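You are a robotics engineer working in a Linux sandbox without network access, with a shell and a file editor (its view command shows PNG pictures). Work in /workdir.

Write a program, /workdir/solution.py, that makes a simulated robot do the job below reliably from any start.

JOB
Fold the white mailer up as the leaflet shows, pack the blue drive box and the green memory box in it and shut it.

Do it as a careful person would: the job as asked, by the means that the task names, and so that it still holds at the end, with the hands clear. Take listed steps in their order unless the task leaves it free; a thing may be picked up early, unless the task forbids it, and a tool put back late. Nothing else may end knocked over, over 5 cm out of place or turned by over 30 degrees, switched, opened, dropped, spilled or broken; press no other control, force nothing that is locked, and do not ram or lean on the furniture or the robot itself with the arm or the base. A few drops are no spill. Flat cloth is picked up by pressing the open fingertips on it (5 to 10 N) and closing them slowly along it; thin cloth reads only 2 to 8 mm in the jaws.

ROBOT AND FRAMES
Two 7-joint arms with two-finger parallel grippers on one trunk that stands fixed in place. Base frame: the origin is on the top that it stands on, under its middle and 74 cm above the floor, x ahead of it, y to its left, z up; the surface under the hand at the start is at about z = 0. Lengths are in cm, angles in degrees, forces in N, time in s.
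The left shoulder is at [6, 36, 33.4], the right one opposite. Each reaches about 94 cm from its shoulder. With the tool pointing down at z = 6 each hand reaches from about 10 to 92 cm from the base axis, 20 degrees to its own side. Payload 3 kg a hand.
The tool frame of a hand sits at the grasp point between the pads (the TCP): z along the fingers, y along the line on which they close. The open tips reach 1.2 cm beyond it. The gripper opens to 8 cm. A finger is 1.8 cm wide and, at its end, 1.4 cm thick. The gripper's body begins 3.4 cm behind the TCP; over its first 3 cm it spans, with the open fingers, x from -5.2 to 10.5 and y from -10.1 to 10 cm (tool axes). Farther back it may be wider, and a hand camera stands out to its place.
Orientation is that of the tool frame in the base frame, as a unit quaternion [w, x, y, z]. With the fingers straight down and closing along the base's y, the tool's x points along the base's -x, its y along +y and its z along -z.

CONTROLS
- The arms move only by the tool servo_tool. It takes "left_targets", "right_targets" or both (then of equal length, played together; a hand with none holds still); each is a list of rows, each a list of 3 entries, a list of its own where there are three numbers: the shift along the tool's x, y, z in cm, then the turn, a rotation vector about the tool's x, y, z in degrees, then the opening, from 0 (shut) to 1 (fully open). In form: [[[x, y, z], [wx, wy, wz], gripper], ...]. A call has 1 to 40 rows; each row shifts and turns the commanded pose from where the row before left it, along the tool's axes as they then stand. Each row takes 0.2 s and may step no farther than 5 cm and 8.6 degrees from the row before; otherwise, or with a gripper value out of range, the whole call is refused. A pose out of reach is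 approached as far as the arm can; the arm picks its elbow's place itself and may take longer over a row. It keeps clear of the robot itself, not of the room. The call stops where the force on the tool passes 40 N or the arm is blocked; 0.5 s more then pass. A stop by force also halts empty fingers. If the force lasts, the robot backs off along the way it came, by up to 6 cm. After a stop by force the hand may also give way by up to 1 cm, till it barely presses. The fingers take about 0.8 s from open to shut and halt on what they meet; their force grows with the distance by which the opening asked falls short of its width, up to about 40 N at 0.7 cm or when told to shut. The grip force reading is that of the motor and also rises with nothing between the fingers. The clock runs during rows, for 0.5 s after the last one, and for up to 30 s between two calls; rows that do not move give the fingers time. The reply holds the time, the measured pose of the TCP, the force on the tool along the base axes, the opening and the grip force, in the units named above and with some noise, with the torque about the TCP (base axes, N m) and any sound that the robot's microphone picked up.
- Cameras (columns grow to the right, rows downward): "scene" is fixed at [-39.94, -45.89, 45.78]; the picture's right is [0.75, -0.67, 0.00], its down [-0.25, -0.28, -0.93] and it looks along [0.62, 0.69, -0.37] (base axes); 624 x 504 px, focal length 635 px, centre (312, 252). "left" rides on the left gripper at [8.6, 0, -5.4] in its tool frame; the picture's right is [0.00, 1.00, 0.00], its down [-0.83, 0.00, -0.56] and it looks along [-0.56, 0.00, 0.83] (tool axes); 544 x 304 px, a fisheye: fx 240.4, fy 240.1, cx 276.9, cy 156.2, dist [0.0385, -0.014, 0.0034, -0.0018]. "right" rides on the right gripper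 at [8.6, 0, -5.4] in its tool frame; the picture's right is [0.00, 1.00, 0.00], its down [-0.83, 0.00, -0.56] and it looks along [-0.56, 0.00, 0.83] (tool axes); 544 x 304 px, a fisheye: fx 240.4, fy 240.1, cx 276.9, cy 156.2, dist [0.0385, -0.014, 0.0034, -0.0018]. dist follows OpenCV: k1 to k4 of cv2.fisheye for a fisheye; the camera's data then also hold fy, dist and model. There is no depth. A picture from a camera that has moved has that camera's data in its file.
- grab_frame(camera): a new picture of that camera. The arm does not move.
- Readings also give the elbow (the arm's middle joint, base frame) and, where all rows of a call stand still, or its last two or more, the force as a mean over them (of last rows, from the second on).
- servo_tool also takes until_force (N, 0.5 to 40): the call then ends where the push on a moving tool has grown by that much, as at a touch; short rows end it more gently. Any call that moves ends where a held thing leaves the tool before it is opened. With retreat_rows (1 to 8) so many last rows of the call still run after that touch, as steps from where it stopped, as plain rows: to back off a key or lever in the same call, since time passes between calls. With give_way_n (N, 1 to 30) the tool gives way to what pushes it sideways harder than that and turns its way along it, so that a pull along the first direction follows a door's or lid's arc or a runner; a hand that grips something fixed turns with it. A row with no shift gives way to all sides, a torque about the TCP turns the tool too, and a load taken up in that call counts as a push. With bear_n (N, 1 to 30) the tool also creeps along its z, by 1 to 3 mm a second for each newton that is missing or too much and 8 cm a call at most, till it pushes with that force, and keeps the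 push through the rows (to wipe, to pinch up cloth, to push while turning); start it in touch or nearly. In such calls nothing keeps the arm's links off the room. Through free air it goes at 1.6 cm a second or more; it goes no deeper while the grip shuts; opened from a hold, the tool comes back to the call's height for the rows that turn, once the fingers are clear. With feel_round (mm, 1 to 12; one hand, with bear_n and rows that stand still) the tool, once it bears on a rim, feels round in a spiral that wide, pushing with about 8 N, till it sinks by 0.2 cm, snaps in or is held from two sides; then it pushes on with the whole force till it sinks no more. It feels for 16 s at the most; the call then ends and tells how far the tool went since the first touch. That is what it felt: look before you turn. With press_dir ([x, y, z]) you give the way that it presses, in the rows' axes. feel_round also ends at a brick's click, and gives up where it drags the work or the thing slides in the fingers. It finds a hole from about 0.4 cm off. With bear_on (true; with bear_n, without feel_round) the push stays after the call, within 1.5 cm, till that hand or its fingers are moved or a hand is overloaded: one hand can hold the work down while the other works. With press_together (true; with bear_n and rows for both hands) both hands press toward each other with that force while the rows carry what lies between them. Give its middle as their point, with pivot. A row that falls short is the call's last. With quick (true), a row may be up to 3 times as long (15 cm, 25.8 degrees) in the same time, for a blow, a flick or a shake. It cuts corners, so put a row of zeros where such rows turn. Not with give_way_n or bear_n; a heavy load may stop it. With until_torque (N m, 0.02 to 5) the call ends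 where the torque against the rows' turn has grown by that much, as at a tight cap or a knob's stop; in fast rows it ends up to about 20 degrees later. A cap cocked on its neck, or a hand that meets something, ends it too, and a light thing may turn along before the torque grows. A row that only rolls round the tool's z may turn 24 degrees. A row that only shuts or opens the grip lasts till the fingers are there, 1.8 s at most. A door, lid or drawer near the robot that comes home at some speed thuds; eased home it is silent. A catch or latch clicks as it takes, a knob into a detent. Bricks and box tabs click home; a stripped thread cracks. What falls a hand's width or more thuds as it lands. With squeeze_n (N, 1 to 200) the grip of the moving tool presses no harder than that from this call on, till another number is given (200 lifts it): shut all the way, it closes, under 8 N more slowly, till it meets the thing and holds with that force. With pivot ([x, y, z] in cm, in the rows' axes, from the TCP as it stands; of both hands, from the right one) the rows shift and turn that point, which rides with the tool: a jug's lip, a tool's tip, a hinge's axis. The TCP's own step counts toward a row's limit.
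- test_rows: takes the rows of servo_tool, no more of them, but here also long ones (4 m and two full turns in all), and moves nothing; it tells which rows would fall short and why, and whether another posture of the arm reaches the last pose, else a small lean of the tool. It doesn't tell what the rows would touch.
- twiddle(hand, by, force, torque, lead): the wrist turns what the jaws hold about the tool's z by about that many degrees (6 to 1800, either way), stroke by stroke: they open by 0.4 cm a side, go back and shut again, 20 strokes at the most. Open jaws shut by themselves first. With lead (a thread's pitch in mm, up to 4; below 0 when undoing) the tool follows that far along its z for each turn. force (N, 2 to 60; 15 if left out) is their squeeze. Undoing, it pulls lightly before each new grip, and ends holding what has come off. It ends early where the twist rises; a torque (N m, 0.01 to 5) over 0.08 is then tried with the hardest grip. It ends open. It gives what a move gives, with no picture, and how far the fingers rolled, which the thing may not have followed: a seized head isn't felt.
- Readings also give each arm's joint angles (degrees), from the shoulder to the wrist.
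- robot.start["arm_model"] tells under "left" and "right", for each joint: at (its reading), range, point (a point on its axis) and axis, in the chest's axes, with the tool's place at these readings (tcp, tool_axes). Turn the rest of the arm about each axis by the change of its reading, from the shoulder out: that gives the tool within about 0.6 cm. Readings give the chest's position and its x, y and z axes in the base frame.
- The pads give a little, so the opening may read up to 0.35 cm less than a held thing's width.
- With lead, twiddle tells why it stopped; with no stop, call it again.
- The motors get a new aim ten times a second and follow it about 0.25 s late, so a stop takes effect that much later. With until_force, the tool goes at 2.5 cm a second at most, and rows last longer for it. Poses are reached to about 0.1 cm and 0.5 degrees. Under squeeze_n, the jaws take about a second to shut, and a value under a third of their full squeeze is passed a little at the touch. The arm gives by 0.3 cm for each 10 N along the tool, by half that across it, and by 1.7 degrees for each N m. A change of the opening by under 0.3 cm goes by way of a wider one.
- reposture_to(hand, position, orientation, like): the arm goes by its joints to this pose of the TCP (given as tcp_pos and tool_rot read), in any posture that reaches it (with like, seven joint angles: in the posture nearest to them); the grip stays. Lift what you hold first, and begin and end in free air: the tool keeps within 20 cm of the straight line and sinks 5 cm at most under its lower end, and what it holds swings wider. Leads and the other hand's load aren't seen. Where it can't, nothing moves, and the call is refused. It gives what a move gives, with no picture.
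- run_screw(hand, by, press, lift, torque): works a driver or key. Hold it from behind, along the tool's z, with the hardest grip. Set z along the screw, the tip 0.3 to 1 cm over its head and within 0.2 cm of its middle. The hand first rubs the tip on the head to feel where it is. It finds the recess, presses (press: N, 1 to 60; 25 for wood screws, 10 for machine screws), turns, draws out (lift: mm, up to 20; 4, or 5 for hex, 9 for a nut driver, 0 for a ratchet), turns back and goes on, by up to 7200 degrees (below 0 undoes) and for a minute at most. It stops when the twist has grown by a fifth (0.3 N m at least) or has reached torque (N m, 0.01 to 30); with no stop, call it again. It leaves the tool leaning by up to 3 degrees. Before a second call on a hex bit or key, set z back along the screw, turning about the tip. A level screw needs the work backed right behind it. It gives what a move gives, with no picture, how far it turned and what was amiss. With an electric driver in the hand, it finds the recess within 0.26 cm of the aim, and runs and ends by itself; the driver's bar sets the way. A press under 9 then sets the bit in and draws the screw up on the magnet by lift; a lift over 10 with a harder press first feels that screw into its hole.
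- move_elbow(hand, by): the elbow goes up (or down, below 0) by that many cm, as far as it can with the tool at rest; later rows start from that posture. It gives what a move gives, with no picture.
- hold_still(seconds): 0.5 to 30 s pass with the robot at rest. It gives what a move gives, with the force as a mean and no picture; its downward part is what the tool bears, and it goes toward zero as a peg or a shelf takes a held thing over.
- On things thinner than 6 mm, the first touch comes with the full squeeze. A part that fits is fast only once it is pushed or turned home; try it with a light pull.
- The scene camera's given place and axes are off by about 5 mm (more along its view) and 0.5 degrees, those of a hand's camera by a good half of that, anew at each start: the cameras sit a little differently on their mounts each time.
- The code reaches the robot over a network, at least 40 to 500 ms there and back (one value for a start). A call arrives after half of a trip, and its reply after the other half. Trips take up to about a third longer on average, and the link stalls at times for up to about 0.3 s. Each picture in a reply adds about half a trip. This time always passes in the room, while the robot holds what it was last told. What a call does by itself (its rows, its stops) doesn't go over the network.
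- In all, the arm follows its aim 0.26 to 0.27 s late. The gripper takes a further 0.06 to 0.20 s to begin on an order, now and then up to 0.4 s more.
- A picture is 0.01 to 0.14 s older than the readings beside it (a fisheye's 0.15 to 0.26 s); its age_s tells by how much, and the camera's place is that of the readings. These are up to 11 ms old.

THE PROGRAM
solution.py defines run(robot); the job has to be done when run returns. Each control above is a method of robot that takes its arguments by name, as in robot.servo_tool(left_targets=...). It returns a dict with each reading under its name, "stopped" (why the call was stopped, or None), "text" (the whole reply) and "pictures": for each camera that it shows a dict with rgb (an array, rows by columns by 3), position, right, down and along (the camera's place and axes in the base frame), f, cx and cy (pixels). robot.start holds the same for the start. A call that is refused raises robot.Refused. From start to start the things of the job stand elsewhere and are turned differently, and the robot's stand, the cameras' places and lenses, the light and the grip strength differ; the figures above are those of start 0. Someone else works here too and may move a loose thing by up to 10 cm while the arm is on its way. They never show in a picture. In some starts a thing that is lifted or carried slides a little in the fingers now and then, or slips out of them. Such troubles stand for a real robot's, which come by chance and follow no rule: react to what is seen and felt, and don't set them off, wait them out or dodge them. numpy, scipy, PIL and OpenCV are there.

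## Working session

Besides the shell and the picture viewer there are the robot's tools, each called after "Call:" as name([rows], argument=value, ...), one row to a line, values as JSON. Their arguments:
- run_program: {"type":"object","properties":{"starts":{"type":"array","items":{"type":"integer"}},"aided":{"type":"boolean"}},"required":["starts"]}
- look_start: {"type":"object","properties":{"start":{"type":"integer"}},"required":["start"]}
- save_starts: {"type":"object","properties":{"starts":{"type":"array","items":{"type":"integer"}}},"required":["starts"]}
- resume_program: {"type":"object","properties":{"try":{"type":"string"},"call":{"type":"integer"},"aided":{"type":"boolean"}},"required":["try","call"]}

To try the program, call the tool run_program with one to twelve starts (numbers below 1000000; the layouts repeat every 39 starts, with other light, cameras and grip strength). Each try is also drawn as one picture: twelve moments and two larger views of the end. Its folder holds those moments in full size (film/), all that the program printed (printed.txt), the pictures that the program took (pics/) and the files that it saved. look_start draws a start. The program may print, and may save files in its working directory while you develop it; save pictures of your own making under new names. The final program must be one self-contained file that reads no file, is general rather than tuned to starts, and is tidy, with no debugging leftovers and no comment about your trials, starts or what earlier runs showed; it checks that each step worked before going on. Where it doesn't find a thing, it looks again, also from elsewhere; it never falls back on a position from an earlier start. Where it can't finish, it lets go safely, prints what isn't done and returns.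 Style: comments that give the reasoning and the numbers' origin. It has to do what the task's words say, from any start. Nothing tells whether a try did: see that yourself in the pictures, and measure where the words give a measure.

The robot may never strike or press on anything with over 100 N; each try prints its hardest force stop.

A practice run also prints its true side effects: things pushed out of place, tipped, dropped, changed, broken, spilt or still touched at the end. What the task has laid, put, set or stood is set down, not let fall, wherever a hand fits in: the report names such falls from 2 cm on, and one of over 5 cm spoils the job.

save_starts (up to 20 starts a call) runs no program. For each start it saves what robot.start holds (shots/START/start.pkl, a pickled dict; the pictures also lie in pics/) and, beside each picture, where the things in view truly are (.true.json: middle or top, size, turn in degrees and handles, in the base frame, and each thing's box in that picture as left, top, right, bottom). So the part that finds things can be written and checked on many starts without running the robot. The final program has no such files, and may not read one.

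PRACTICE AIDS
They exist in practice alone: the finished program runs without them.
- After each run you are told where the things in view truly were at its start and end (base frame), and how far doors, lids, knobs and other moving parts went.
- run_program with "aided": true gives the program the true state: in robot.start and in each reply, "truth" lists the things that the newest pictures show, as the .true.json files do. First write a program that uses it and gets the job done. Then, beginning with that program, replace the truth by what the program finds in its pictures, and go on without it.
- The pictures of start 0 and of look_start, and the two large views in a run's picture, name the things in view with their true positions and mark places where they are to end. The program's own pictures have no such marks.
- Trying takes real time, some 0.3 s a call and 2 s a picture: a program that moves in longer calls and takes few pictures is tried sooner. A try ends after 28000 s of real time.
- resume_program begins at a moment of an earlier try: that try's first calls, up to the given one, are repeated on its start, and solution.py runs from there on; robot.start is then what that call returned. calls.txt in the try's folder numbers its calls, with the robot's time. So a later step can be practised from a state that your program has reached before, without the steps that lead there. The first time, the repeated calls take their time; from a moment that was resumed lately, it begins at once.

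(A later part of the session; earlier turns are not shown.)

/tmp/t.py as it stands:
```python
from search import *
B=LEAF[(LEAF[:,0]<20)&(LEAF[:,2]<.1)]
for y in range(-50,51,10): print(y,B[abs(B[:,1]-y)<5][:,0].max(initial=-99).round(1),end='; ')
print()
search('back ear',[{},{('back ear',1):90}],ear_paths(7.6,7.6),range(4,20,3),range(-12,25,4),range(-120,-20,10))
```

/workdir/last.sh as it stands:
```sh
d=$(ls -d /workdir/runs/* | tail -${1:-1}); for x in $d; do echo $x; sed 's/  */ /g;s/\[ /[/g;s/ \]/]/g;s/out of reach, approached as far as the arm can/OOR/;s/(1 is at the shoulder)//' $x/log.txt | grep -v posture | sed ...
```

```bash
cd /workdir; cat src/i_move.py
```

```text
# ---------------------------------------------------------------- moving the work

MIDDLE, MEAN_RADIUS = vec(0, 5.5, 0), 13  # of the blank's area, which decide how it slides


def spot_of(frame):
    return vec(frame[0, 3], frame[1, 3], atan2(frame[1, 0], frame[0, 0]))


def way_to(frame, spot):
    """From a frame on the table to a spot (x, y, yaw), turning the short way."""
    way = spot - spot_of(frame)
    return vec(way[0], way[1], wrap(way[2]))


def frames_along(frame, spots):
    frames = [frame]
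    for spot in spots:
        start, way = spot_of(frames[-1]), way_to(frames[-1], spot)
        count = int(max(norm(way[:2]) / 4, abs(way[2]) / 12)) + 1
        frames += [on_table(*start + way * k / count) for k in range(1, count + 1)]
    return frames


def slide(point, move):
    """How the flat blank moves when this point of it is taken along by a fingertip."""
    motion = np.eye(4)
    for _ in range(10):
        lever = motion[:3, :3] @ (point - MIDDLE)
        angle = np.degrees(np.cross(lever, move / 10)[2] / (MEAN_RADIUS ** 2 + lever @ lever))
        motion = shift(*move / 10) @ motion @ shift(*point) @ rz(angle) @ shift(*-point)
    return motion


class Mover(Bench):
    """Brings the mailer and the boxes to other places."""

    def is_on_table(self, frame, points):
        return not np.any(footprint(apply(frame, points), 1) & ~self.free)

    def room_for(self, mailer):
        """Free space round the mailer.  Flat card slides under the robot's feet."""
        points = mailer.points()
        raised = np.insert(points[points[:, 2] > 0.8], 3, 0, 1)
        return min(self.fixed.query(points, distance_upper_bound=5)[0].min(),
                   gap(raised, FIXED_BALLS) if len(raised) else 5)

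    def slides(self, spot):
        """Ways to bring the flat blank nearer to the spot: its motion, and strokes that make it."""
        frame = self.mailer.frame
        for x, y in [(0, y) for y in (-8, -3, 1, 3.5, 5.5, 8, 11, 15, 20, 24)] + [
                (x, y) for x in (-6, 6) for y in (3, 5.5, 8)] + [(-15, 2), (15, 2)]:
            point = vec(x, y, CARD)
            move = apply(inverse(frame) @ on_table(*spot), point) - point
            if self.is_on_table(frame, [point, point + 1.2 * move]):
                yield slide(point, move), [drag(point, rz(yaw) @ attitude(1, 0, lean, 15), move)
                                           for lean in (2, 14, -14) for yaw in range(0, 360, 90)]
        angle = np.clip(way_to(frame, spot)[2], -30, 30)
        s = np.copysign(1, angle)
        for point, push in (((18, -4.9 * s), (0, s)), ((-18, 4.9 * s), (0, -s)),
                            ((7.15 * s, 23.8), (-s, 0)), ((12.55 * s, 17.5), (-s, 0))):
            # Pushed on a far edge, it turns about a point on the other side of its middle.
            point, push = vec(*point, 0), vec(*push, 0)
            lever = np.cross(push, np.cross(point - MIDDLE, push))
            pivot = shift(*MIDDLE - lever * MEAN_RADIUS ** 2 / (lever @ lever))
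            motions = [pivot @ rz(a) @ inverse(pivot) for a in np.linspace(0, angle, 5)]
            path = [point - 2.2 * push] + [apply(motion, point - 1.1 * push) for motion in motions]
            heading = atan2(push[1], push[0]) + angle / 2
            if self.is_on_table(frame, path):
                yield motions[-1], [shove(path, rz(heading) @ attitude(1, swivel, 6, 3))
                                    for swivel in (0, 180)]

    def slide_plans(self, spot):
        def rest_of_way(option):
            way = way_to(frame @ option[0], spot)
            return norm(way[:2]) + 3 * abs(way[2])  # a shift is more easily made than a turn

        frame = self.mailer.frame
        least_room = min(self.room_for(self.mailer) - 0.3, 0.7)
        for motion, strokes in sorted(self.slides(spot), key=rest_of_way):
            if (rest_of_way([motion]) < rest_of_way([np.eye(4)]) - 0.4
                    and self.room_for(self.mailer.at(frame @ motion)) > least_room):
                plan = best_of(self.plan(frame, hand, stroke) for stroke in strokes for hand in HANDS)
                yield plan.rating, plan, frames_along(frame, [spot_of(frame @ motion)])

    def carry_plans(self, spot):
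        frame, angles = self.mailer.frame, self.mailer.angles
        frames, detour = frames_along(frame, [spot]), vec(0, 0, 0)
        for k in range(1, len(frames) - 1):  # bend the way round whatever stands near it
            detour = max((detour + (x, y, 0) for x, y in product(range(-2, 3), repeat=2)),
                         key=lambda d: min(self.room_for(self.mailer.at(shift(*d) @ frames[k])), 2.5)
                         - norm(d) / 20)
            frames[k] = shift(*detour) @ frames[k]
        if angles["inner", 1] > 45:
            grips = [take_front(3, attitude(side, 0, lean), angles["front"])
                     for lean in (0, 15, -15) for side in (1, -1)] + [take_side(1, 8)]
        else:
            grips = [take_ear(side, end, angles[wall], pitch, swivel)
                     for pitch, swivel, (wall, end), side in product(
                         (20, 0, -20), (-90, 90), (("front", -1), ("back", 1)), (1, -1))
                     if angles[wall + " ear", side] > 70
                     and (pitch >= 0 or wall == "front" or angles["back"] < 10)]
        for share in (1, 0.7, 0.4):
            part = frames[:max(round(share * len(frames)), 2)]
            plan = best_of(self.plan(frame, hand, carry(grip, inverse(frame) @ part[1:]))
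                           for grip in grips for hand in HANDS)
            yield plan.rating, plan, part

    def plan_move(self, spot):
        """One stroke that brings the mailer nearer to the spot, and the frames it goes through."""
        has_handle = any(self.mailer.angles["back ear", side] > 70 for side in (1, -1))
        best = best_of((self.carry_plans if has_handle else self.slide_plans)(spot), enough=1)
        if best[0] < -0.5:
            raise Mishap("no hand has room to move the mailer")
        return best[1:]

    # ------------------------------------------------------------ the two boxes

    def search_box(self, colour):
        x, y, _ = self.boxes[colour].frame[:3, 3]
        if not (self.spot_box(colour, [self.view_over(x, y)], 16)
                or self.spot_box(colour, self.survey(), 100)):
            raise Unfinished("finding the %s box" % colour)

    def pick_plans(self, colour, tilts):
        """A box close under a shoulder is out of that arm's reach unless the hand is tilted."""
        frame = self.boxes[colour].frame
        hands = sorted(HANDS, key=lambda hand: -SIDE[hand] * frame[1, 3])
        for tilt, hand, half_turn in product(tilts, hands, (0, 180)):
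            along = 2.5 * sin(tilt) * cos(half_turn)
            plan = self.plan(frame, hand, pick(along, rz(half_turn) @ ry(180 + tilt)))
            if plan.rating > 1:
                yield plan

    def holds(self, hand, colour):
        return abs(self.rig.width(hand) + 0.2 - BOX_SIZE[colour][1]) < 0.6

    def transfer(self, colour, taking, putting):
        """Carry out a plan for taking the box and one for putting it down."""
        hand, grip = taking.hand, taking.stroke[3].pose
        self.rig.play(hand, [self.rig.aim[hand]._replace(opening=8)])
        self.take_places(taking)
        planned = self.boxes[colour].frame
        if not self.spot_box(colour, [self.snap(hand)], 6):
            raise Mishap("the box is no longer where it was")
        x, y, yaw = spot_of(inverse(planned) @ self.boxes[colour].frame)
        if np.hypot(x, y) > 2 or abs(wrap(yaw, 180)) > 10:
            raise Mishap("the box has been moved")
        origin = planned @ on_table(x, y, wrap(yaw, 180))
        self.rig.perform(hand, origin, taking.stroke)
        box = self.boxes.pop(colour)  # while it is held it is no obstacle, but a load
        load = np.insert(apply(inverse(grip), [(x, 0, 0.8) for x in (-3.5, 0, 3.5)]), 3, 2.6, 1)
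        try:
            if self.holds(hand, colour):
                self.travel(hand, putting.starts[hand], load)
            if not self.holds(hand, colour):
                raise Mishap("the box is not in the jaws")
            self.rig.perform(hand, putting.frame, putting.stroke)
            box = box.at(putting.frame)
        except Mishap:
            if self.holds(hand, colour):  # it is put back rather than let fall
                self.rig.nudge(hand, (0, 0, 4))
                self.travel(hand, taking.starts[hand], load)
                self.rig.perform(hand, origin, put(grip, BOX_SIZE[colour][1], 3.5))
            raise
        finally:
            self.boxes[colour] = box

    def taken_cells(self, colour):
        taken = ~self.free | footprint(POST_BALLS[:1], 6) | footprint(FIXED_BALLS[len(POST_BALLS):], 10)
        for name, box in self.boxes.items():
            taken |= footprint(box.points(), 3) & (name != colour)
        return taken

    def draw_out(self, colour):
        """Drag a box into the open from between the robot's feet, where no hand can grip it."""
        box = self.boxes[colour]
        top = apply(box.frame, (0, 0, BOX_SIZE[colour][2]))
        taken = self.taken_cells(colour) | footprint(self.mailer.points(), 0)

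        def hindrance(move):
            swept = np.concatenate([box.points() + move * t for t in (0.4, 0.7, 1)])
            return np.sum(taken & footprint(swept, 0)) - norm(FIXED_BALLS[:, :3] - top - move).min()

        move = min((length * vec(cos(angle), sin(angle), 0)
                    for length in (6, 10, 14) for angle in range(-75, 76, 15)), key=hindrance)
        plan = best_of(self.plan(np.eye(4), hand, drag(top, rz(yaw) @ attitude(1, 0, lean, 4), move))
                       for lean in (30, -30, 48, -48) for yaw in range(0, 360, 30) for hand in HANDS)
        self.carry_out(plan)
        self.boxes[colour] = box.at(shift(*move) @ box.frame)
        self.search_box(colour)

    def waiting_places(self, colour, hand, zone):
        """Frames on free table within this hand's reach and outside the zone, the best first."""
        def distance_from(cells):
            return cv2.distanceTransform(np.uint8(~cells), cv2.DIST_L2, 5)

        box, taken = self.boxes[colour], self.taken_cells(colour)
        reach = norm((GRID - SHOULDER * MIRROR[hand])[..., :2])
        score = np.minimum(distance_from(zone), 8) + np.minimum(distance_from(taken) - 8, 0) / 2
        score -= norm(GRID - box.frame[:3, 3]) / 50 + (reach < 29) + (reach > 72)
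        score[(distance_from(taken) < 4) | (reach < 22) | (reach > 78) | (GRID[..., 0] < 5)] = 0
        while score.max() > 0.5:
            x, y, _ = best = GRID.reshape(-1, 3)[score.argmax()]
            score[norm(GRID - best) < 5] = 0
            for frame in (on_table(x, y, yaw) for yaw in range(0, 360, 45)):
                if not np.any(footprint(box.at(frame).points(), 1) & (zone | taken)):
                    yield frame

    def set_aside(self, colour, zone):
        """Put a box where it is out of the way and easily taken, or at least drag it nearer."""
        for taking in self.pick_plans(colour, (0, 15, -15, 30, -30, 42, -42)):
            stroke = put(taking.stroke[3].pose, BOX_SIZE[colour][1], 3.5)
            putting = best_of((self.plan(frame, taking.hand, stroke)
                               for frame in self.waiting_places(colour, taking.hand, zone)), 1.5)
            if putting.rating > 1:
                self.transfer(colour, taking, putting)
                if not self.spot_box(colour, [self.snap(taking.hand)], 6):
                    raise Mishap("the box is not where it was put")
                return
        self.draw_out(colour)
```

```bash
cd /workdir; cat src/f_see.py
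```

```text
# ---------------------------------------------------------------- seeing
# The table is grey-blue, and ratios of colours do not change in shadows.  So things are found
# by their outlines against the table's colour, and models are fitted to these outlines.

CAMERA_MOUNT = shift(8.6, 0, -5.4) @ ry(-34) @ rz(90)  # in the tool frame; x right, y down
GRID = np.mgrid[-30:71.0, -75:76.0, 0:1.0][..., 0].transpose(1, 2, 0)  # the table, cm by cm


def sample(image, pixels):
    pixels = np.asarray(pixels, np.float32)
    flat = pixels.reshape(len(pixels), -1, 2)
    return cv2.remap(image, flat, None, cv2.INTER_LINEAR).reshape(pixels.shape[:-1])


def disc(radius):
    return cv2.getStructuringElement(cv2.MORPH_ELLIPSE, (2 * radius + 1,) * 2)


class Camera:
    """What is learnt about a hand's camera: its mounting error and its colour of the table."""

    def __init__(self):
        self.error, self.table_hue = np.eye(4), None


class View:
    """One picture of a hand's camera, with the parts of the robot that hide things in it."""

    def __init__(self, picture, camera, balls):
        self.picture, self.camera = picture, camera
        self.stated = np.eye(4)
        self.stated[:3] = np.array([picture[k] for k in ("right", "down", "along", "position")]).T
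        self.rgb = cv2.GaussianBlur(picture["rgb"].astype(np.float32), (0, 0), 0.7) + 4
        red, green, blue = np.log(self.rgb).transpose(2, 0, 1)
        self.hue = np.stack([blue - red, green - (blue + red) / 2], -1)
        rays = self.rays()
        self.ground = self.stated[:3, 3] - rays * self.stated[2, 3] / np.minimum(rays[..., 2:], -0.05)
        # The picture's circle ends 60 degrees off its axis.
        self.clear = rays @ self.stated[:3, 2] > cos(57)
        for ball in balls:
            toward = ball[:3] - self.stated[:3, 3]
            self.clear &= rays @ toward < np.sqrt(max(toward @ toward - ball[3] ** 2, 0)) + (
                99 if norm(toward) < ball[3] + 3 else 0)

    def rays(self):
        p = self.picture
        rows, columns = np.indices(self.rgb.shape[:2])
        x, y = (columns - p["cx"]) / p["f"], (rows - p["cy"]) / p["fy"]
        radius = np.hypot(x, y) + 1e-9
        angles = np.linspace(0, 1.4, 200)
        angle = np.interp(radius, self.distorted(angles), angles)
        rays = np.stack([x / radius * np.sin(angle), y / radius * np.sin(angle), np.cos(angle)], -1)
        return rays @ self.stated[:3, :3].T

    def distorted(self, angle):
        return angle * np.polyval([*self.picture["dist"][::-1], 1], angle ** 2)

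    def project(self, points):
        p, pose = self.picture, self.stated @ self.camera.error
        local = (points - pose[:3, 3]) @ pose[:3, :3]
        radius = norm(local[..., :2]) + 1e-9
        scale = self.distorted(np.minimum(np.arctan2(radius, local[..., 2]), 1.45)) / radius
        return local[..., :2] * scale[..., None] * (p["f"], p["fy"]) + (p["cx"], p["cy"])

    def table_hues(self):
        """Hues of what lies in the strip ahead of the robot, most of which is table."""
        strip = (np.abs(self.ground[..., 0] - 19) < 14) & (np.abs(self.ground[..., 1]) < 40)
        return self.hue[strip & self.clear]

    def classify(self):
        blue, green = self.camera.table_hue
        self.off = self.hue - self.camera.table_hue
        # White card lies 0.3 off the table's hue, and the table varies by 0.04.
        self.thing = np.clip((norm(self.off) - 0.07) / 0.14, 0, 1).astype(np.float32)
        # This measure is linear in the light, so blur does not shift its edges.
        table = unit(np.exp(vec(-blue / 2, green, blue / 2)))
        self.contrast = norm(self.rgb - dot(self.rgb, table)[..., None] * table).astype(np.float32)
        self.evidence = (2 * self.thing - 1) * self.clear
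        return self

    def coloured(self, colour):
        """Pixels with the print of the blue or the green box."""
        if colour == "green":
            return (self.off[..., 1] > 0.2) & self.clear
        return (self.off[..., 0] > 0.35) & (self.rgb[..., 2] > 1.15 * self.rgb[..., 1]) & self.clear

    def cover(self, body):
        mask = np.zeros(self.clear.shape, np.uint8)
        for name, panel in body.panels.items():
            layers = np.linspace(-panel.half, panel.half, 2 + int(panel.half * 5))
            rims = apply(body.poses[name], panel.rim + np.outer(layers, (0, 0, 1))[:, None])
            for rim in np.round(self.project(rims) * 8).astype(np.int32):
                cv2.fillPoly(mask, [rim], 1, shift=3)
        return mask

    def edges(self, body, reach):
        """Pair points on the body's outline with the edges seen within `reach` cm of them."""
        index, local, world, across = [], [], [], []
        for k, (name, panel) in enumerate(body.panels.items()):
            pose = body.poses[name]
            sight = apply(inverse(pose), self.stated[:3, 3]) - panel.rim
            normal = unit(np.cross(panel.tangents, sight))
            normal *= np.where(dot(normal, panel.outward) < 0, -1, 1)[:, None]
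            points = panel.rim + np.outer(np.sign(normal[:, 2]), (0, 0, panel.half))
            index.append([k] * len(points))
            local.append(points)
            world.append(apply(pose, points))
            across.append(normal @ pose[:3, :3].T)
        index, local, world, across = map(np.concatenate, (index, local, world, across))
        pixels = self.project(world)
        across = (self.project(world + 0.01 * across) - pixels) / 0.01
        scale, across = norm(across) + 1e-6, unit(across)
        steps = np.arange(-26, 27.0)
        ray = pixels[:, None] + across[:, None] * steps[:, None]
        cover, clear, thing, contrast = (sample(image.astype(np.float32), ray) for image in (
            self.cover(body), self.clear, self.thing, self.contrast))
        outline = (cover[:, 29:33].max(1) == 0) & (clear[:, 24:31].min(1) > 0.9)
        # An edge has the thing on its inner side and the table 3 to 4 pixels farther out.
        fall = contrast[:, 3:-5] - contrast[:, 5:-3]
        steps = steps[4:-4]
        is_edge = ((thing[:, 3:-5] > 0.6) & (np.maximum(thing[:, 7:-1] - 0.3, thing[:, 8:]) < 0.4)
                   & (np.minimum(clear[:, 2:-6], clear[:, 8:]) > 0.9)
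                   & (np.abs(steps) <= np.maximum(reach * scale, 2)[:, None]))
        best = np.argmax(fall * is_edge, 1)
        weight = np.maximum(fall, 1e-6) ** 2 * (np.abs(steps - steps[best][:, None]) <= 2)
        found = pixels + across * (weight @ steps / weight.sum(1))[:, None]
        keep = outline & is_edge.any(1)
        return index[keep], local[keep], found[keep], across[keep], outline.sum()


def refine(model, spread, views, reaches=(1.5, 0.8, 0.4)):
    """Fit model(values), a body, to the edges in the views.  `spread` tells how far each value
    may be from zero.  Returns the body and the share of its outline that was seen."""
    spread = vec(*spread)
    values = 0 * spread

    def misses(values, matches):
        body = model(values)
        poses = np.array([body.poses[name] for name in body.panels])
        result = []
        for view, (index, local, found, across, _) in zip(views, matches):
            world = np.einsum("nij,nj->ni", poses[index, :3, :3], local) + poses[index, :3, 3]
            result.append(dot(view.project(world) - found, across))
        return np.concatenate(result)

    for reach in reaches:
        matches = [view.edges(model(values), reach) for view in views]
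        for _ in range(3):  # Gauss-Newton, with little weight on edges that do not belong
            miss = misses(values, matches)
            slope = np.array([(misses(values + step, matches) - miss) / 0.01
                              for step in np.diag(0.01 * spread)])
            weight = 0.3 / (1 + (miss / (3 * reach)) ** 2)
            values = values - spread * np.linalg.solve(
                slope * weight @ slope.T + np.eye(len(values)),
                slope * weight @ miss + values / spread)
    seen = np.sum(np.abs(misses(values, matches)) < 2.5)
    return model(values), seen / max(sum(match[-1] for match in matches), 20)


def climb(score, body, size):
    """Shift and turn the body, in ever smaller steps, for as long as its score rises."""
    best = score(body)
    while size > 0.3:
        steps = np.diag(vec(1, 1, 3) * size)
        tries = [body.moved(*step) for step in (*steps, *-steps)]
        scores = [score(other) for other in tries]
        if max(scores) > best:
            best, body = max(scores), tries[np.argmax(scores)]
        else:
            size /= 2
    return body


def plan_view(views, image_of, height=0):
    """Mean over the views of image_of(view), seen from above on GRID, and where it was seen."""
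    total = count = 0
    for view in views:
        pixels = view.project(GRID + (0, 0, height))
        clear = sample(view.clear.astype(np.float32), pixels) > 0.99
        total = total + clear * sample(image_of(view).astype(np.float32), pixels)
        count = count + clear
    return (total / np.maximum(count, 1)).astype(np.float32), count > 0


def footprint(points, margin):
    mask = np.zeros(GRID.shape[:2], np.uint8)
    cells = np.round(points[:, :2] - GRID[0, 0, :2]).astype(int)
    mask[tuple(np.clip(cells, 0, np.subtract(mask.shape, 1)).T)] = 1
    return cv2.dilate(mask, disc(margin)) > 0


def find_blank(views):
    """Slide the flat blank's shape, with a rim of table round it, over the whole plan view."""
    plan = np.pad(plan_view(views, lambda view: view.evidence)[0], 31)
    best = (-np.inf,)
    for yaw in range(0, 360, 4):
        shape = np.zeros((63, 63), np.uint8)
        for panel in BLANK.values():
            rim = apply(rz(yaw), panel.rim)[:, 1::-1] + 31
            cv2.fillPoly(shape, [np.round(rim * 8).astype(np.int32)], 1, shift=3)
        rim = cv2.dilate(shape, disc(3)) - shape
        template = (shape / shape.sum() - rim / rim.sum()).astype(np.float32)
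        scores = cv2.matchTemplate(plan, template, cv2.TM_CCORR)
        x, y, _ = GRID.reshape(-1, 3)[scores.argmax()]
        best = max(best, (scores.max(), x, y, yaw))
    return Body(BLANK, on_table(*best[1:]))


def calibrate(mailer, views, cameras):
    """The blank lies still while the cameras move, which reveals how they sit on their mounts."""
    def model(values):
        for camera, error in zip(cameras, values[3:].reshape(-1, 6)):
            camera.error = shift(*error[:3]) @ turn(error[3:])
        return mailer.moved(*values[:3])

    return refine(model, [3, 3, 8] + [0.3] * 6 * len(cameras), views, (2, 1, 0.5, 0.4))


def find_box(colour, views, others, allowed):
    """The box of this colour, lying flat somewhere in the allowed cells of GRID, or None."""
    plan = plan_view(views, lambda view: view.coloured(colour), 1.2)[0] * allowed
    plan = cv2.blur(plan, (5, 5))
    if plan.max() < 0.12:  # the coloured half of the top fills about half of such a window
        return None
    x, y, _ = GRID.reshape(-1, 3)[plan.argmax()]
    views = sorted(views, key=lambda view: norm(view.stated[:3, 3] - (x, y, 0)))
    views = [view for view in views
             if sample(view.clear.astype(np.float32), view.project(vec(x, y, 1)[None]))[0]][:3]
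    gains = []
    for view in views:
        gain = view.evidence.copy()
        for other in others:
            gain[(view.cover(other) > 0) & (gain > 0)] = 0
        gains.append(gain + 2 * view.coloured(colour))

    def score(box):
        return sum(cv2.sumElems(gain * view.cover(box))[0] for view, gain in zip(views, gains))

    tries = [Body(BOXES[colour], on_table(x, y, yaw) @ shift(0, 0.8, 0)) for yaw in range(0, 360, 15)]
    box = climb(score, max(tries, key=score), 2)
    box, seen = refine(lambda values: box.moved(*values), (1, 1, 6), views, (0.8, 0.4))
    return box if seen > 0.4 else None


def learn_table(camera, views):
    """The table is the bluest thing of any size ahead of the robot."""
    hues = np.concatenate([view.table_hues() for view in views if view.camera is camera])
    camera.table_hue = np.median(hues[hues[:, 0] > np.percentile(hues[:, 0], 85) - 0.12], 0)


def find_table(views):
    """The cells of GRID in the table's rectangle, and those where bare table was seen."""
    bare = plan_view(views, lambda view: view.thing < 0.3)[0] > 0.2
    bare = cv2.morphologyEx(bare.astype(np.uint8), cv2.MORPH_OPEN, disc(2))
    _, labels, statistics, _ = cv2.connectedComponentsWithStats(bare)
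    ahead = (np.abs(GRID[..., 0] - 19) < 14) & (np.abs(GRID[..., 1]) < 40)
    parts = [k for k in np.unique(labels[ahead]) if k and statistics[k, cv2.CC_STAT_AREA] > 100]
    cells = GRID[np.isin(labels, parts)]
    low, high = np.percentile(cells, (0.3, 99.7), axis=0)
    return np.all((GRID >= low) & (GRID <= high), -1), bare > 0


def obstacle_points(cells):
    """Points that fill other things on these cells.  Their height can't be seen; they are taken
    to rise away from the robot as steeply and as high as the leaflet on its stand does."""
    image = cells.astype(np.float32)
    depth = sum(sample(image, (GRID - k * unit(GRID) - GRID[0, 0])[..., 1::-1]) for k in range(1, 15))
    return np.concatenate([GRID[cells & (2 * depth >= z)] + (0, 0, z) for z in range(0, 28, 3)])


def agreement(views, body):
    """How much better the body explains the pictures than bare table does."""
    return sum(cv2.sumElems(view.evidence * view.cover(body))[0] for view in views)


def fit_mailer(mailer, views, unsure):
    """Find the mailer near where it is believed to be.  `unsure` maps the creases that may be
    anywhere to their ranges; the others are only let creep a little."""
    def score(body):
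        return agreement(views, body)

    mailer = climb(score, mailer, 4)
    for name, (low, high) in unsure.items():
        # Where the outline does not tell, the believed angle stays.
        believed = mailer.angles[name]
        mailer = max((mailer.folded({name: angle}) for angle in (believed, *range(low, high + 1, 6))),
                     key=lambda body: score(body) - 0.6 * abs(body.angles[name] - believed))
    mailer = climb(score, mailer, 1)
    loose = [name for name in BLANK if name in unsure
             or name in ("front", "back", "lid") and mailer.angles[name] > 5]

    def model(values):
        angles = {name: mailer.angles[name] + change for name, change in zip(loose, values[3:])}
        return Body(BLANK, mailer.frame @ on_table(*values[:3]), mailer.angles | angles)

    return refine(model, [1, 1, 4] + [6 if name in unsure else 2 for name in loose], views)
```

```bash
cd /workdir; cat s2.py t.py vt.py; grep -n "def qwing" -A22 dev.py; grep -n "def pack" -A16 dev.py; ls runs | tail -5; ls runs/085*; cat mont.py
```

```text
from vt import *
from plan import things
FA=(0,2,3,4,5,8,18,19,20,22,23,26,27,29,35,38)
def leafpts(s):
    t=things(s).get('mailer leaflet')
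    if not t: return np.zeros((0,3))
    g=np.array([(x,-9.65+z*.51,z) for x in np.linspace(-21,21,22) for z in np.linspace(0,26.5,15)])
    return apply(on_table(*t['centre'][:2],t['yaw']),g)
LEAF=np.concatenate([leafpts(s) for s in FA]);BACK=np.array([(-5-z*.51,y,z) for y in range(-38,39,2) for z in range(0,27,2)])
FX=dict(A=cKDTree(LEAF),B=cKDTree(BACK),AB=cKDTree(np.r_[LEAF,BACK]))
b=Bench(None)
def rate(fam,spot,angs,w,stroke,hold=None,full=False):
    b.fixed=FX[fam];S=[Body(BLANK,on_table(*spot),a) for a in angs];b.mailer=S[0]
    pts=np.concatenate([s.points() for s in S]);c=b.fixed.query(pts,distance_upper_bound=5)[0].min();up=pts[pts[:,2]>.6]
    if len(up): c=min(c,gap(np.insert(up,3,0,1),FIXED_BALLS))
    if c<1: return -9
    r=b.plan(S[0].frame,w,stroke,hold,S)[::4]
    return (round(c,1),*r) if full else round(float(max(min(r[0],c+.5),-8)),1)
def search(name,f,*ranges,top=6):
    t=time.time();R=sorted([(f(*p),*p) for p in product(*ranges)],key=lambda r:-r[0]);print(name,f'{time.time()-t:.0f}s',*[str(r).replace(' ','') for r in R[:top]]);return R
EB={('back ear',1):82,('back ear',-1):82};EF={('front ear',1):82,('front ear',-1):82}
def LK(s): return {('outer',s):90,('top',s):90,('inner',s):90}
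BOX={**EB,**EF,**LK(1),**LK(-1),'back':84,'front':84};B45={**EB,'back':45};W45={**B45,**EF,'front':44};W90={**W45,'back':89,'front':89}
def ear(fam,spot,s,end,p,hp,hl,hx,st,hy=7.7):
    w='left' if s*sin(spot[2])>0 else 'right'
    return rate(fam,spot,st,w,fold_ear(s,end,0,p),bear_down(vec(-hx*s,hy*end,.3),attitude(-s,0,hl,hp)))
def wall(fam,spot,w,s,end,p0,p1,st): return rate(fam,spot,[{**st,('back' if end>0 else 'front'):a} for a in(10,45,93)],w,fold_wall(s,end,0,p0,p1))
def parts(h,q,o):
    p,u,l=arm_balls(h,vec(*q));hb=hand_balls(p,8);O=whole_arm(OTHER[h],vec(*o),8)[0];f=lambda a,b:round(float(gap(a,b)[0]),1)
    print(p[0,:3,3],'post u/l/h',f(u,POST_BALLS),f(l,POST_BALLS),f(hb,POST_BALLS),'ped',f(l,FIXED_BALLS[-14:]),f(hb,FIXED_BALLS[-14:]),'self',f(l,u[:,:4]),f(hb,u[:,:4]),'other',f(u,O),f(l,O),f(hb,O),'hand-fore',f(hb[:,:16],l[:,:4]))
def states(run):
    f=open(glob.glob(f'runs/{run}*/states.pkl')[0],'rb');o=[]
    try:
        while 1: o.append(pickle.load(f))
    except EOFError: return o
def job(run,n):
    j=Job(None);Dev.load(j,glob.glob(f'/workdir/runs/{run}*/job{n}.pkl')[0]);return j
def why(j,h,q,bodies=None):
    p,u,l=arm_balls(h,q);R=j.room(whole_arm(OTHER[h],j.rest[OTHER[h]],8),bodies);W=np.concatenate([u,l,hand_balls(p)],1);f=lambda a:round(float(np.min(a)),1)
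    return dict(joint=f(joint_room(q)),self=f(gap(W[:,11:],u[:,:4])),fix=f(gap(W[:,11:],FIXED_BALLS)),other=f(gap(W,R.other_arm)),leaf=f(R.distance(R.fixed,W)),work=f(R.distance(R.work,W[:,:19])))
from s2 import *
import sys
class J(Job):
    def transfer(s,c,ta,pu): s.o.append(f'<{c[0]}{ta.hand[0]}{acos(-ta.stroke[0].pose[2,2]):.0f}>');s.boxes[c]=s.boxes[c].at(pu.frame)
    def search_box(s,c): s.o[-1]='<drag%s %s>'%(s.o[-1],spot_of(s.boxes[c].frame).round())
    def snap(s,h): pass
    def spot_box(s,*a): return True
    def back_off(s): pass
    def look(s,m=None,unsure=None):
        if m: s.mailer=m
        if m and not unsure: s.o[-1]='(%.0f,%.0f,%.0f)'%tuple(spot_of(m.frame))+(s.o[-1] if float(s.o[-1])<1 else '')
    def carry_out(s,p): s.o.append(f'{p.rating:.1f}')
def mk(s,cls=J):
    T=things(s);j=cls(None);j.o=[];fr=lambda t:on_table(*t['centre'][:2],t['yaw'])
    j.mailer=Body(BLANK,fr(T['white mailer']));j.boxes={c:Body(BOXES[c],fr(T[n]) if n in T else on_table(30,60,0)) for c,n in(('blue','blue drive box'),('green','green memory box'))}
    x,y=GRID[...,0],GRID[...,1];j.table=(abs(y-j.mailer.frame[1,3])<58)&((x>-7) if s in FA else (x<max(35,j.mailer.frame[0,3]+14)))
    L=leafpts(s) if s in FA else BACK;j.free=j.table&~footprint(L,2);j.fixed=cKDTree(L);return j
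if __name__=='__main__':
  for s in eval(sys.argv[1]):
    j=mk(s);t=time.time();E=''
    try: j.fold_up()
    except (Mishap,Unfinished) as e: E=e
    print(s,*j.o,E,'%.0fs'%(time.time()-t),flush=True)
import os;os.chdir('/tmp');exec(open('/workdir/devrt.py').read());os.chdir('/workdir')
def mkview(d,cams):
    r=d['r'];b=[whole_arm(h,vec(*r[h+'_joint angles']),r[h+'_grip_width'])[0] for h in HANDS]
    b=np.concatenate([*b,FIXED_BALLS]);b[:,3]*=1.15
    return View(d['pic'],cams[d['cam']],b)
def err(body,t,per=360):
    if body is None: return None
    F=body.frame;return (F[:2,3]-t['centre'][:2]).round(2).tolist(),round(float(wrap(atan2(F[1,0],F[0,0])-t['yaw'],per)),1)
def overlay(v,*bodies):
    im=v.picture['rgb'][:,:,::-1].copy();im[~v.clear]=im[~v.clear]*[.6,.6,1]
    for b in filter(None,bodies):
        for n,p in b.panels.items(): cv2.polylines(im,[np.round(v.project(apply(b.poses[n],p.rim))*8).astype(np.int32)],1,(0,200,0),1,cv2.LINE_AA,3)
        for q in v.edges(b,.4)[2]: cv2.circle(im,tuple(np.round(q).astype(int).tolist()),1,(0,0,255),-1)
    return im
230:def qwing(d,s,top=152):
231-    h=d.hand(s);yl=6.6;R=pose(s,-90,15,15);sy=np.sign(R.inv().apply([-s,0,0])[1])
232-    def C(a,r,z,e): return d.W([s*(7.7+r*cs(a)+.15*sn(a)),yl-r*sn(a)+.15*cs(a),z],R,1,(e,sy*5.34,1.22))
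233-    nat(d,h,C(90,6,22,0));d.go(h,C(90,6,22,0),C(20,4.5,17,.89),C(-15,4,16,.89),C(-15,3.6,12.5,.89),step=2);d.pic(h);d.show('behind',h)
234-    d.go(h,C(0,3.4,12.5,.89),C(25,3.4,12.5,.89),C(50,3.6,12,.89),C(72,3.9,11.5,.89),C(90,4.6,11,.89),step=.7);d.show('90',h)
235-    for a in(110,130,top): d.go(h,C(a,3.3,10.5,-.89),step=.7);d.show(a,h)
236-    d.pic('scene');d.still(4);d.show('top',h)
237-    d.go(h,*[C(a,3.3,10.5,-.89) for a in(130,110,90,60)],step=.7);d.go(h,C(60,6,14,0));d.show('rest',h)
238-    log(d.r['left_joint angles'],d.r['right_joint angles'])
186:def pack(d,name,psi,pitch,at):
187-    t=d.truth()[name];c=A(*t['centre']);h='left' if c[1]>0 else 'right';sg=1 if h=='left' else -1
188-    R=rz(t['yaw'])*DOWN
189-    if R.apply([1,0,0])[0]>0: R=rz(180)*R
190-    G=lambda z,g:(A(c[0],c[1],z+1.22),R,g)
191-    H=(A(c[0]+4,c[1],10),R,None);d.go(h,H,G(3,1));d.go(h,G(.85,1),step=.5);d.go(h,G(.85,0),G(.85,0));d.show('got',h);d.go(h,G(3,0),H)
192-    s=1 if h==d.hand(1) else -1;R=pose(s,psi,0,pitch);up=-R.apply([0,0,1]);at=A(*at)
193-    d.go(h,d.W([30*s,11,13],pose(s),0,TIP),d.W([24*s,9,13],pose(s,psi),0,TIP),d.W([19*s,1,13],pose(s,psi,-15),0,TIP),d.W([9*s,-3,13],pose(s,psi,-12,pitch/2),0,TIP),d.W(at+up*7,R,0,TIP));d.go(h,d.W(at+up*1.5,R,0,TIP),step=1);d.go(h,d.W(at,R,0,TIP),step=.3);d.show('at',h)
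194-    g=(d.r[h+'_grip_width']+.7)/8;d.go(h,d.W(at,R,g,TIP),d.W(at,R,g,TIP));d.go(h,d.W(at+up*8,R,g,TIP),step=1);d.pic(h);d.show('out',h)
195-    t=d.truth()[name];log(d.RM.inv().apply(A(*t['centre'])-d.c),t['yaw']-d.yaw,t['tilt'])
196-    d.go(h,d.W([9*s,-3,13],pose(s,psi,-12,pitch/2),0,TIP),d.W([19*s,1,13],pose(s,psi,-15),0,TIP),d.W([25*s,10,16],pose(s,psi),0,TIP))
197-def relocate(d,name):
198-    t=d.truth()[name];c=A(*t['centre'][:2],0);h='left' if c[1]>0 else 'right';sg=1 if h=='left' else -1;S=A(6,36*sg,33.4)
199-    a=t['yaw']+(180 if rz(t['yaw']).apply([1,0,0])@(c-S)<0 else 0)
200-    for T in range(0,46,5):
201-        R=rz(a)*ry(T)*DOWN
202-        if np.linalg.norm(c+[0,0,6]-R.apply([0,0,21.9])-S)>30: break
081_start8
082_start8
083_start8
084_start8
085_start8
calls.txt
film
film.png
job257.pkl
job281.pkl
job309.pkl
log.txt
pic257.pkl
pic262.pkl
pic266.pkl
pic281.pkl
pic309.pkl
pics
printed.txt
solution.py
states.pkl
import sys,cv2,numpy as np
def mont(files,cols,out,w=None,labels=None):
    ims=[cv2.imread(f) if isinstance(f,str) else f for f in files]
    if w: ims=[cv2.resize(i,(w,int(i.shape[0]*w/i.shape[1])),interpolation=cv2.INTER_AREA if w<i.shape[1] else cv2.INTER_CUBIC) for i in ims]
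    H=max(i.shape[0] for i in ims);W=max(i.shape[1] for i in ims)
    rows=(len(ims)+cols-1)//cols
    M=np.zeros((rows*H,cols*W,3),np.uint8)
    for k,i in enumerate(ims):
        i=i.copy()
        l=labels[k] if labels else (files[k][-24:] if isinstance(files[k],str) else str(k))
        cv2.putText(i,l,(3,14),0,0.45,(0,255,255),1)
        M[k//cols*H:k//cols*H+i.shape[0],k%cols*W:k%cols*W+i.shape[1]]=i
    cv2.imwrite(out,M)
if __name__=='__main__':
    mont(sys.argv[4:],int(sys.argv[2]),sys.argv[1],int(sys.argv[3]) or None)
```

```bash
cd /workdir; ./last.sh 1 260; ls runs/085_start8/film runs/085_start8/pics pics | head -60; cat view.py | head -40
```

```text
/workdir/runs/085_start8
253 w15 o0 r:[23.3 1.3 8.7] F[-0. 0. -0.] w3.4 [14.8 0.4 11.2] lfe79 rbe89 rfe89
257 t643 right 1.2 see [24. 5.1 108.4] | true [-0.1 -0.2 -0.4] lfe79 rbe89 rfe89
! setting the blue box aside: the box has been moved
263 w1 o0 l:[9.8 -12.2 8.4] F[1. -0. 1.] w8.0 
271 w4 o1 l:[6.2 -5.8 4.1] F[1. -1. 12.] w0.3 
272 w2 o11 r:[-22.8 -0.3 0.3] F[-1. 2. 7.] w0.0 
275 w28 o9 r:[-23.5 -0.4 10.9] F[0. 0. -0.] w0.0 lfe82 lt4 lo53
281 t698 left 2.3 right 2.0 l10:0.00 r6:0.00 r15:0.00 see [23.9 5.3 108.4] lo26 | true [-0.2 -0. -0.4] rbe89 lt4 rfe89
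285 w4 o0 l:[6.3 -5.9 4.1] F[3. -1. 14.] w0.3 lo24
290 w8 o14 r:[-12.4 -0.4 10.7] F[-0. -1. 0.] w0.0 lfe85 li13 lt15 lo67
291 w17 o9 r:[-7.1 -0.4 4.2] F[-2. 0. 3.] w4.2 lbe91 lfe91 li32 lt90 lo89
293 w35 o11 r:[-8.5 -0.5 1.8] F[-2. 1. 11.] w1.1 li107 lt70
 294>> heard: click, click
 294>> stopped in row 4 (right hand) at 40 N
 298>> stopped in row 2 (right hand) at 40 N
 300>> stopped in row 3 (right hand) at 52 N
! rolling a side over: stopped in row 3 (right hand) at 52 N (the readin
301 w1 o4 l:[6.3 -5.9 4.1] F[0. 0. 1.] w1.8 li91 lt88
303 w1 o0 r:[-8.5 -0.5 1.6] F[-2. 1. 4.] w2.7 
309 t758 right 2.4 l10:0.01 r22:1.08 see [23.8 5.2 108.4] lo96 lt6 | true [-0. -0.2 -0.4] lbe90 lfe90 rbe89 li91 lt88 lo90 rfe89
CRASH Unfinished('rolling a side over') [('run', 5), ('side', 135), ('fold', 100), ('<lambda>', 46), ('attempt', 41)]
pics:

runs/085_start8/film:
00_559s.png
01_591s.png
02_591s.png
03_623s.png
04_623s.png
05_658s.png
06_658s.png
07_693s.png
08_693s.png
09_733s.png
10_733s.png
11_758s.png

runs/085_start8/pics:
297_left.json
297_left.png
307_right.json
307_right.png
312_left.json
312_left.png
317_left.json
317_left.png
333_right.json
333_right.png
362_left.json
362_left.png
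"""view.py idx,idx,.. az,el;az,el [span] [rundir]"""
import sys,glob,pickle,cv2
from model import *
from mont import mont
SH={'back wall':'B','front wall':'F','left back ear':'lbe','left front ear':'lfe','right back ear':'rbe','right front ear':'rfe','left inner wall':'li','right inner wall':'ri','left outer wall':'lo','right outer wall':'ro','left wall top':'lt','right wall top':'rt','lid':'lid','tuck flap':'tuck','left lid wing':'lw','right lid wing':'rw'}
def states(run=None):
    run=run or sorted(glob.glob('/workdir/runs/*'))[-1];f=open(run+'/states.pkl','rb');out=[];ang={};M=None;leaf=None
    while True:
        try: r=pickle.load(f)
        except EOFError: return out
        T={t['name']:t for t in r.get('truth',[])};M=T.get('white mailer',M)
        if 'mailer leaflet' in T: t=T['mailer leaflet'];leaf=(*t['centre'][:2],t['yaw'])
        ang={**ang,**{SH[n[13:]]:t['now'] for n,t in T.items() if 'now' in t}}
        S=dict(ang=ang,c=np.array(M['centre'])-[0,0,.2],R=Rot.from_euler('z',M['yaw'],degrees=True),leaf=leaf,r=r)
        for h in('left','right'): S[h]=(np.array(r[h+'_tcp_pos']),Rot.from_quat(np.roll(r[h+'_tool_rot'],-1)),r[h+'_grip_width'],r[h+'_joint angles'])
        out.append(S)
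if __name__=='__main__':
    SS=states(sys.argv[4] if len(sys.argv)>4 else None);idx=eval('['+sys.argv[1]+']');V=[eval(v) for v in sys.argv[2].split(';')];span=float(sys.argv[3]) if len(sys.argv)>3 else 45
    mont([render(SS[i],*v,span,size=(360,260)) for v in V for i in idx],min(len(idx),4),'/tmp/m.png',labels=[str(i) for v in V for i in idx])
```

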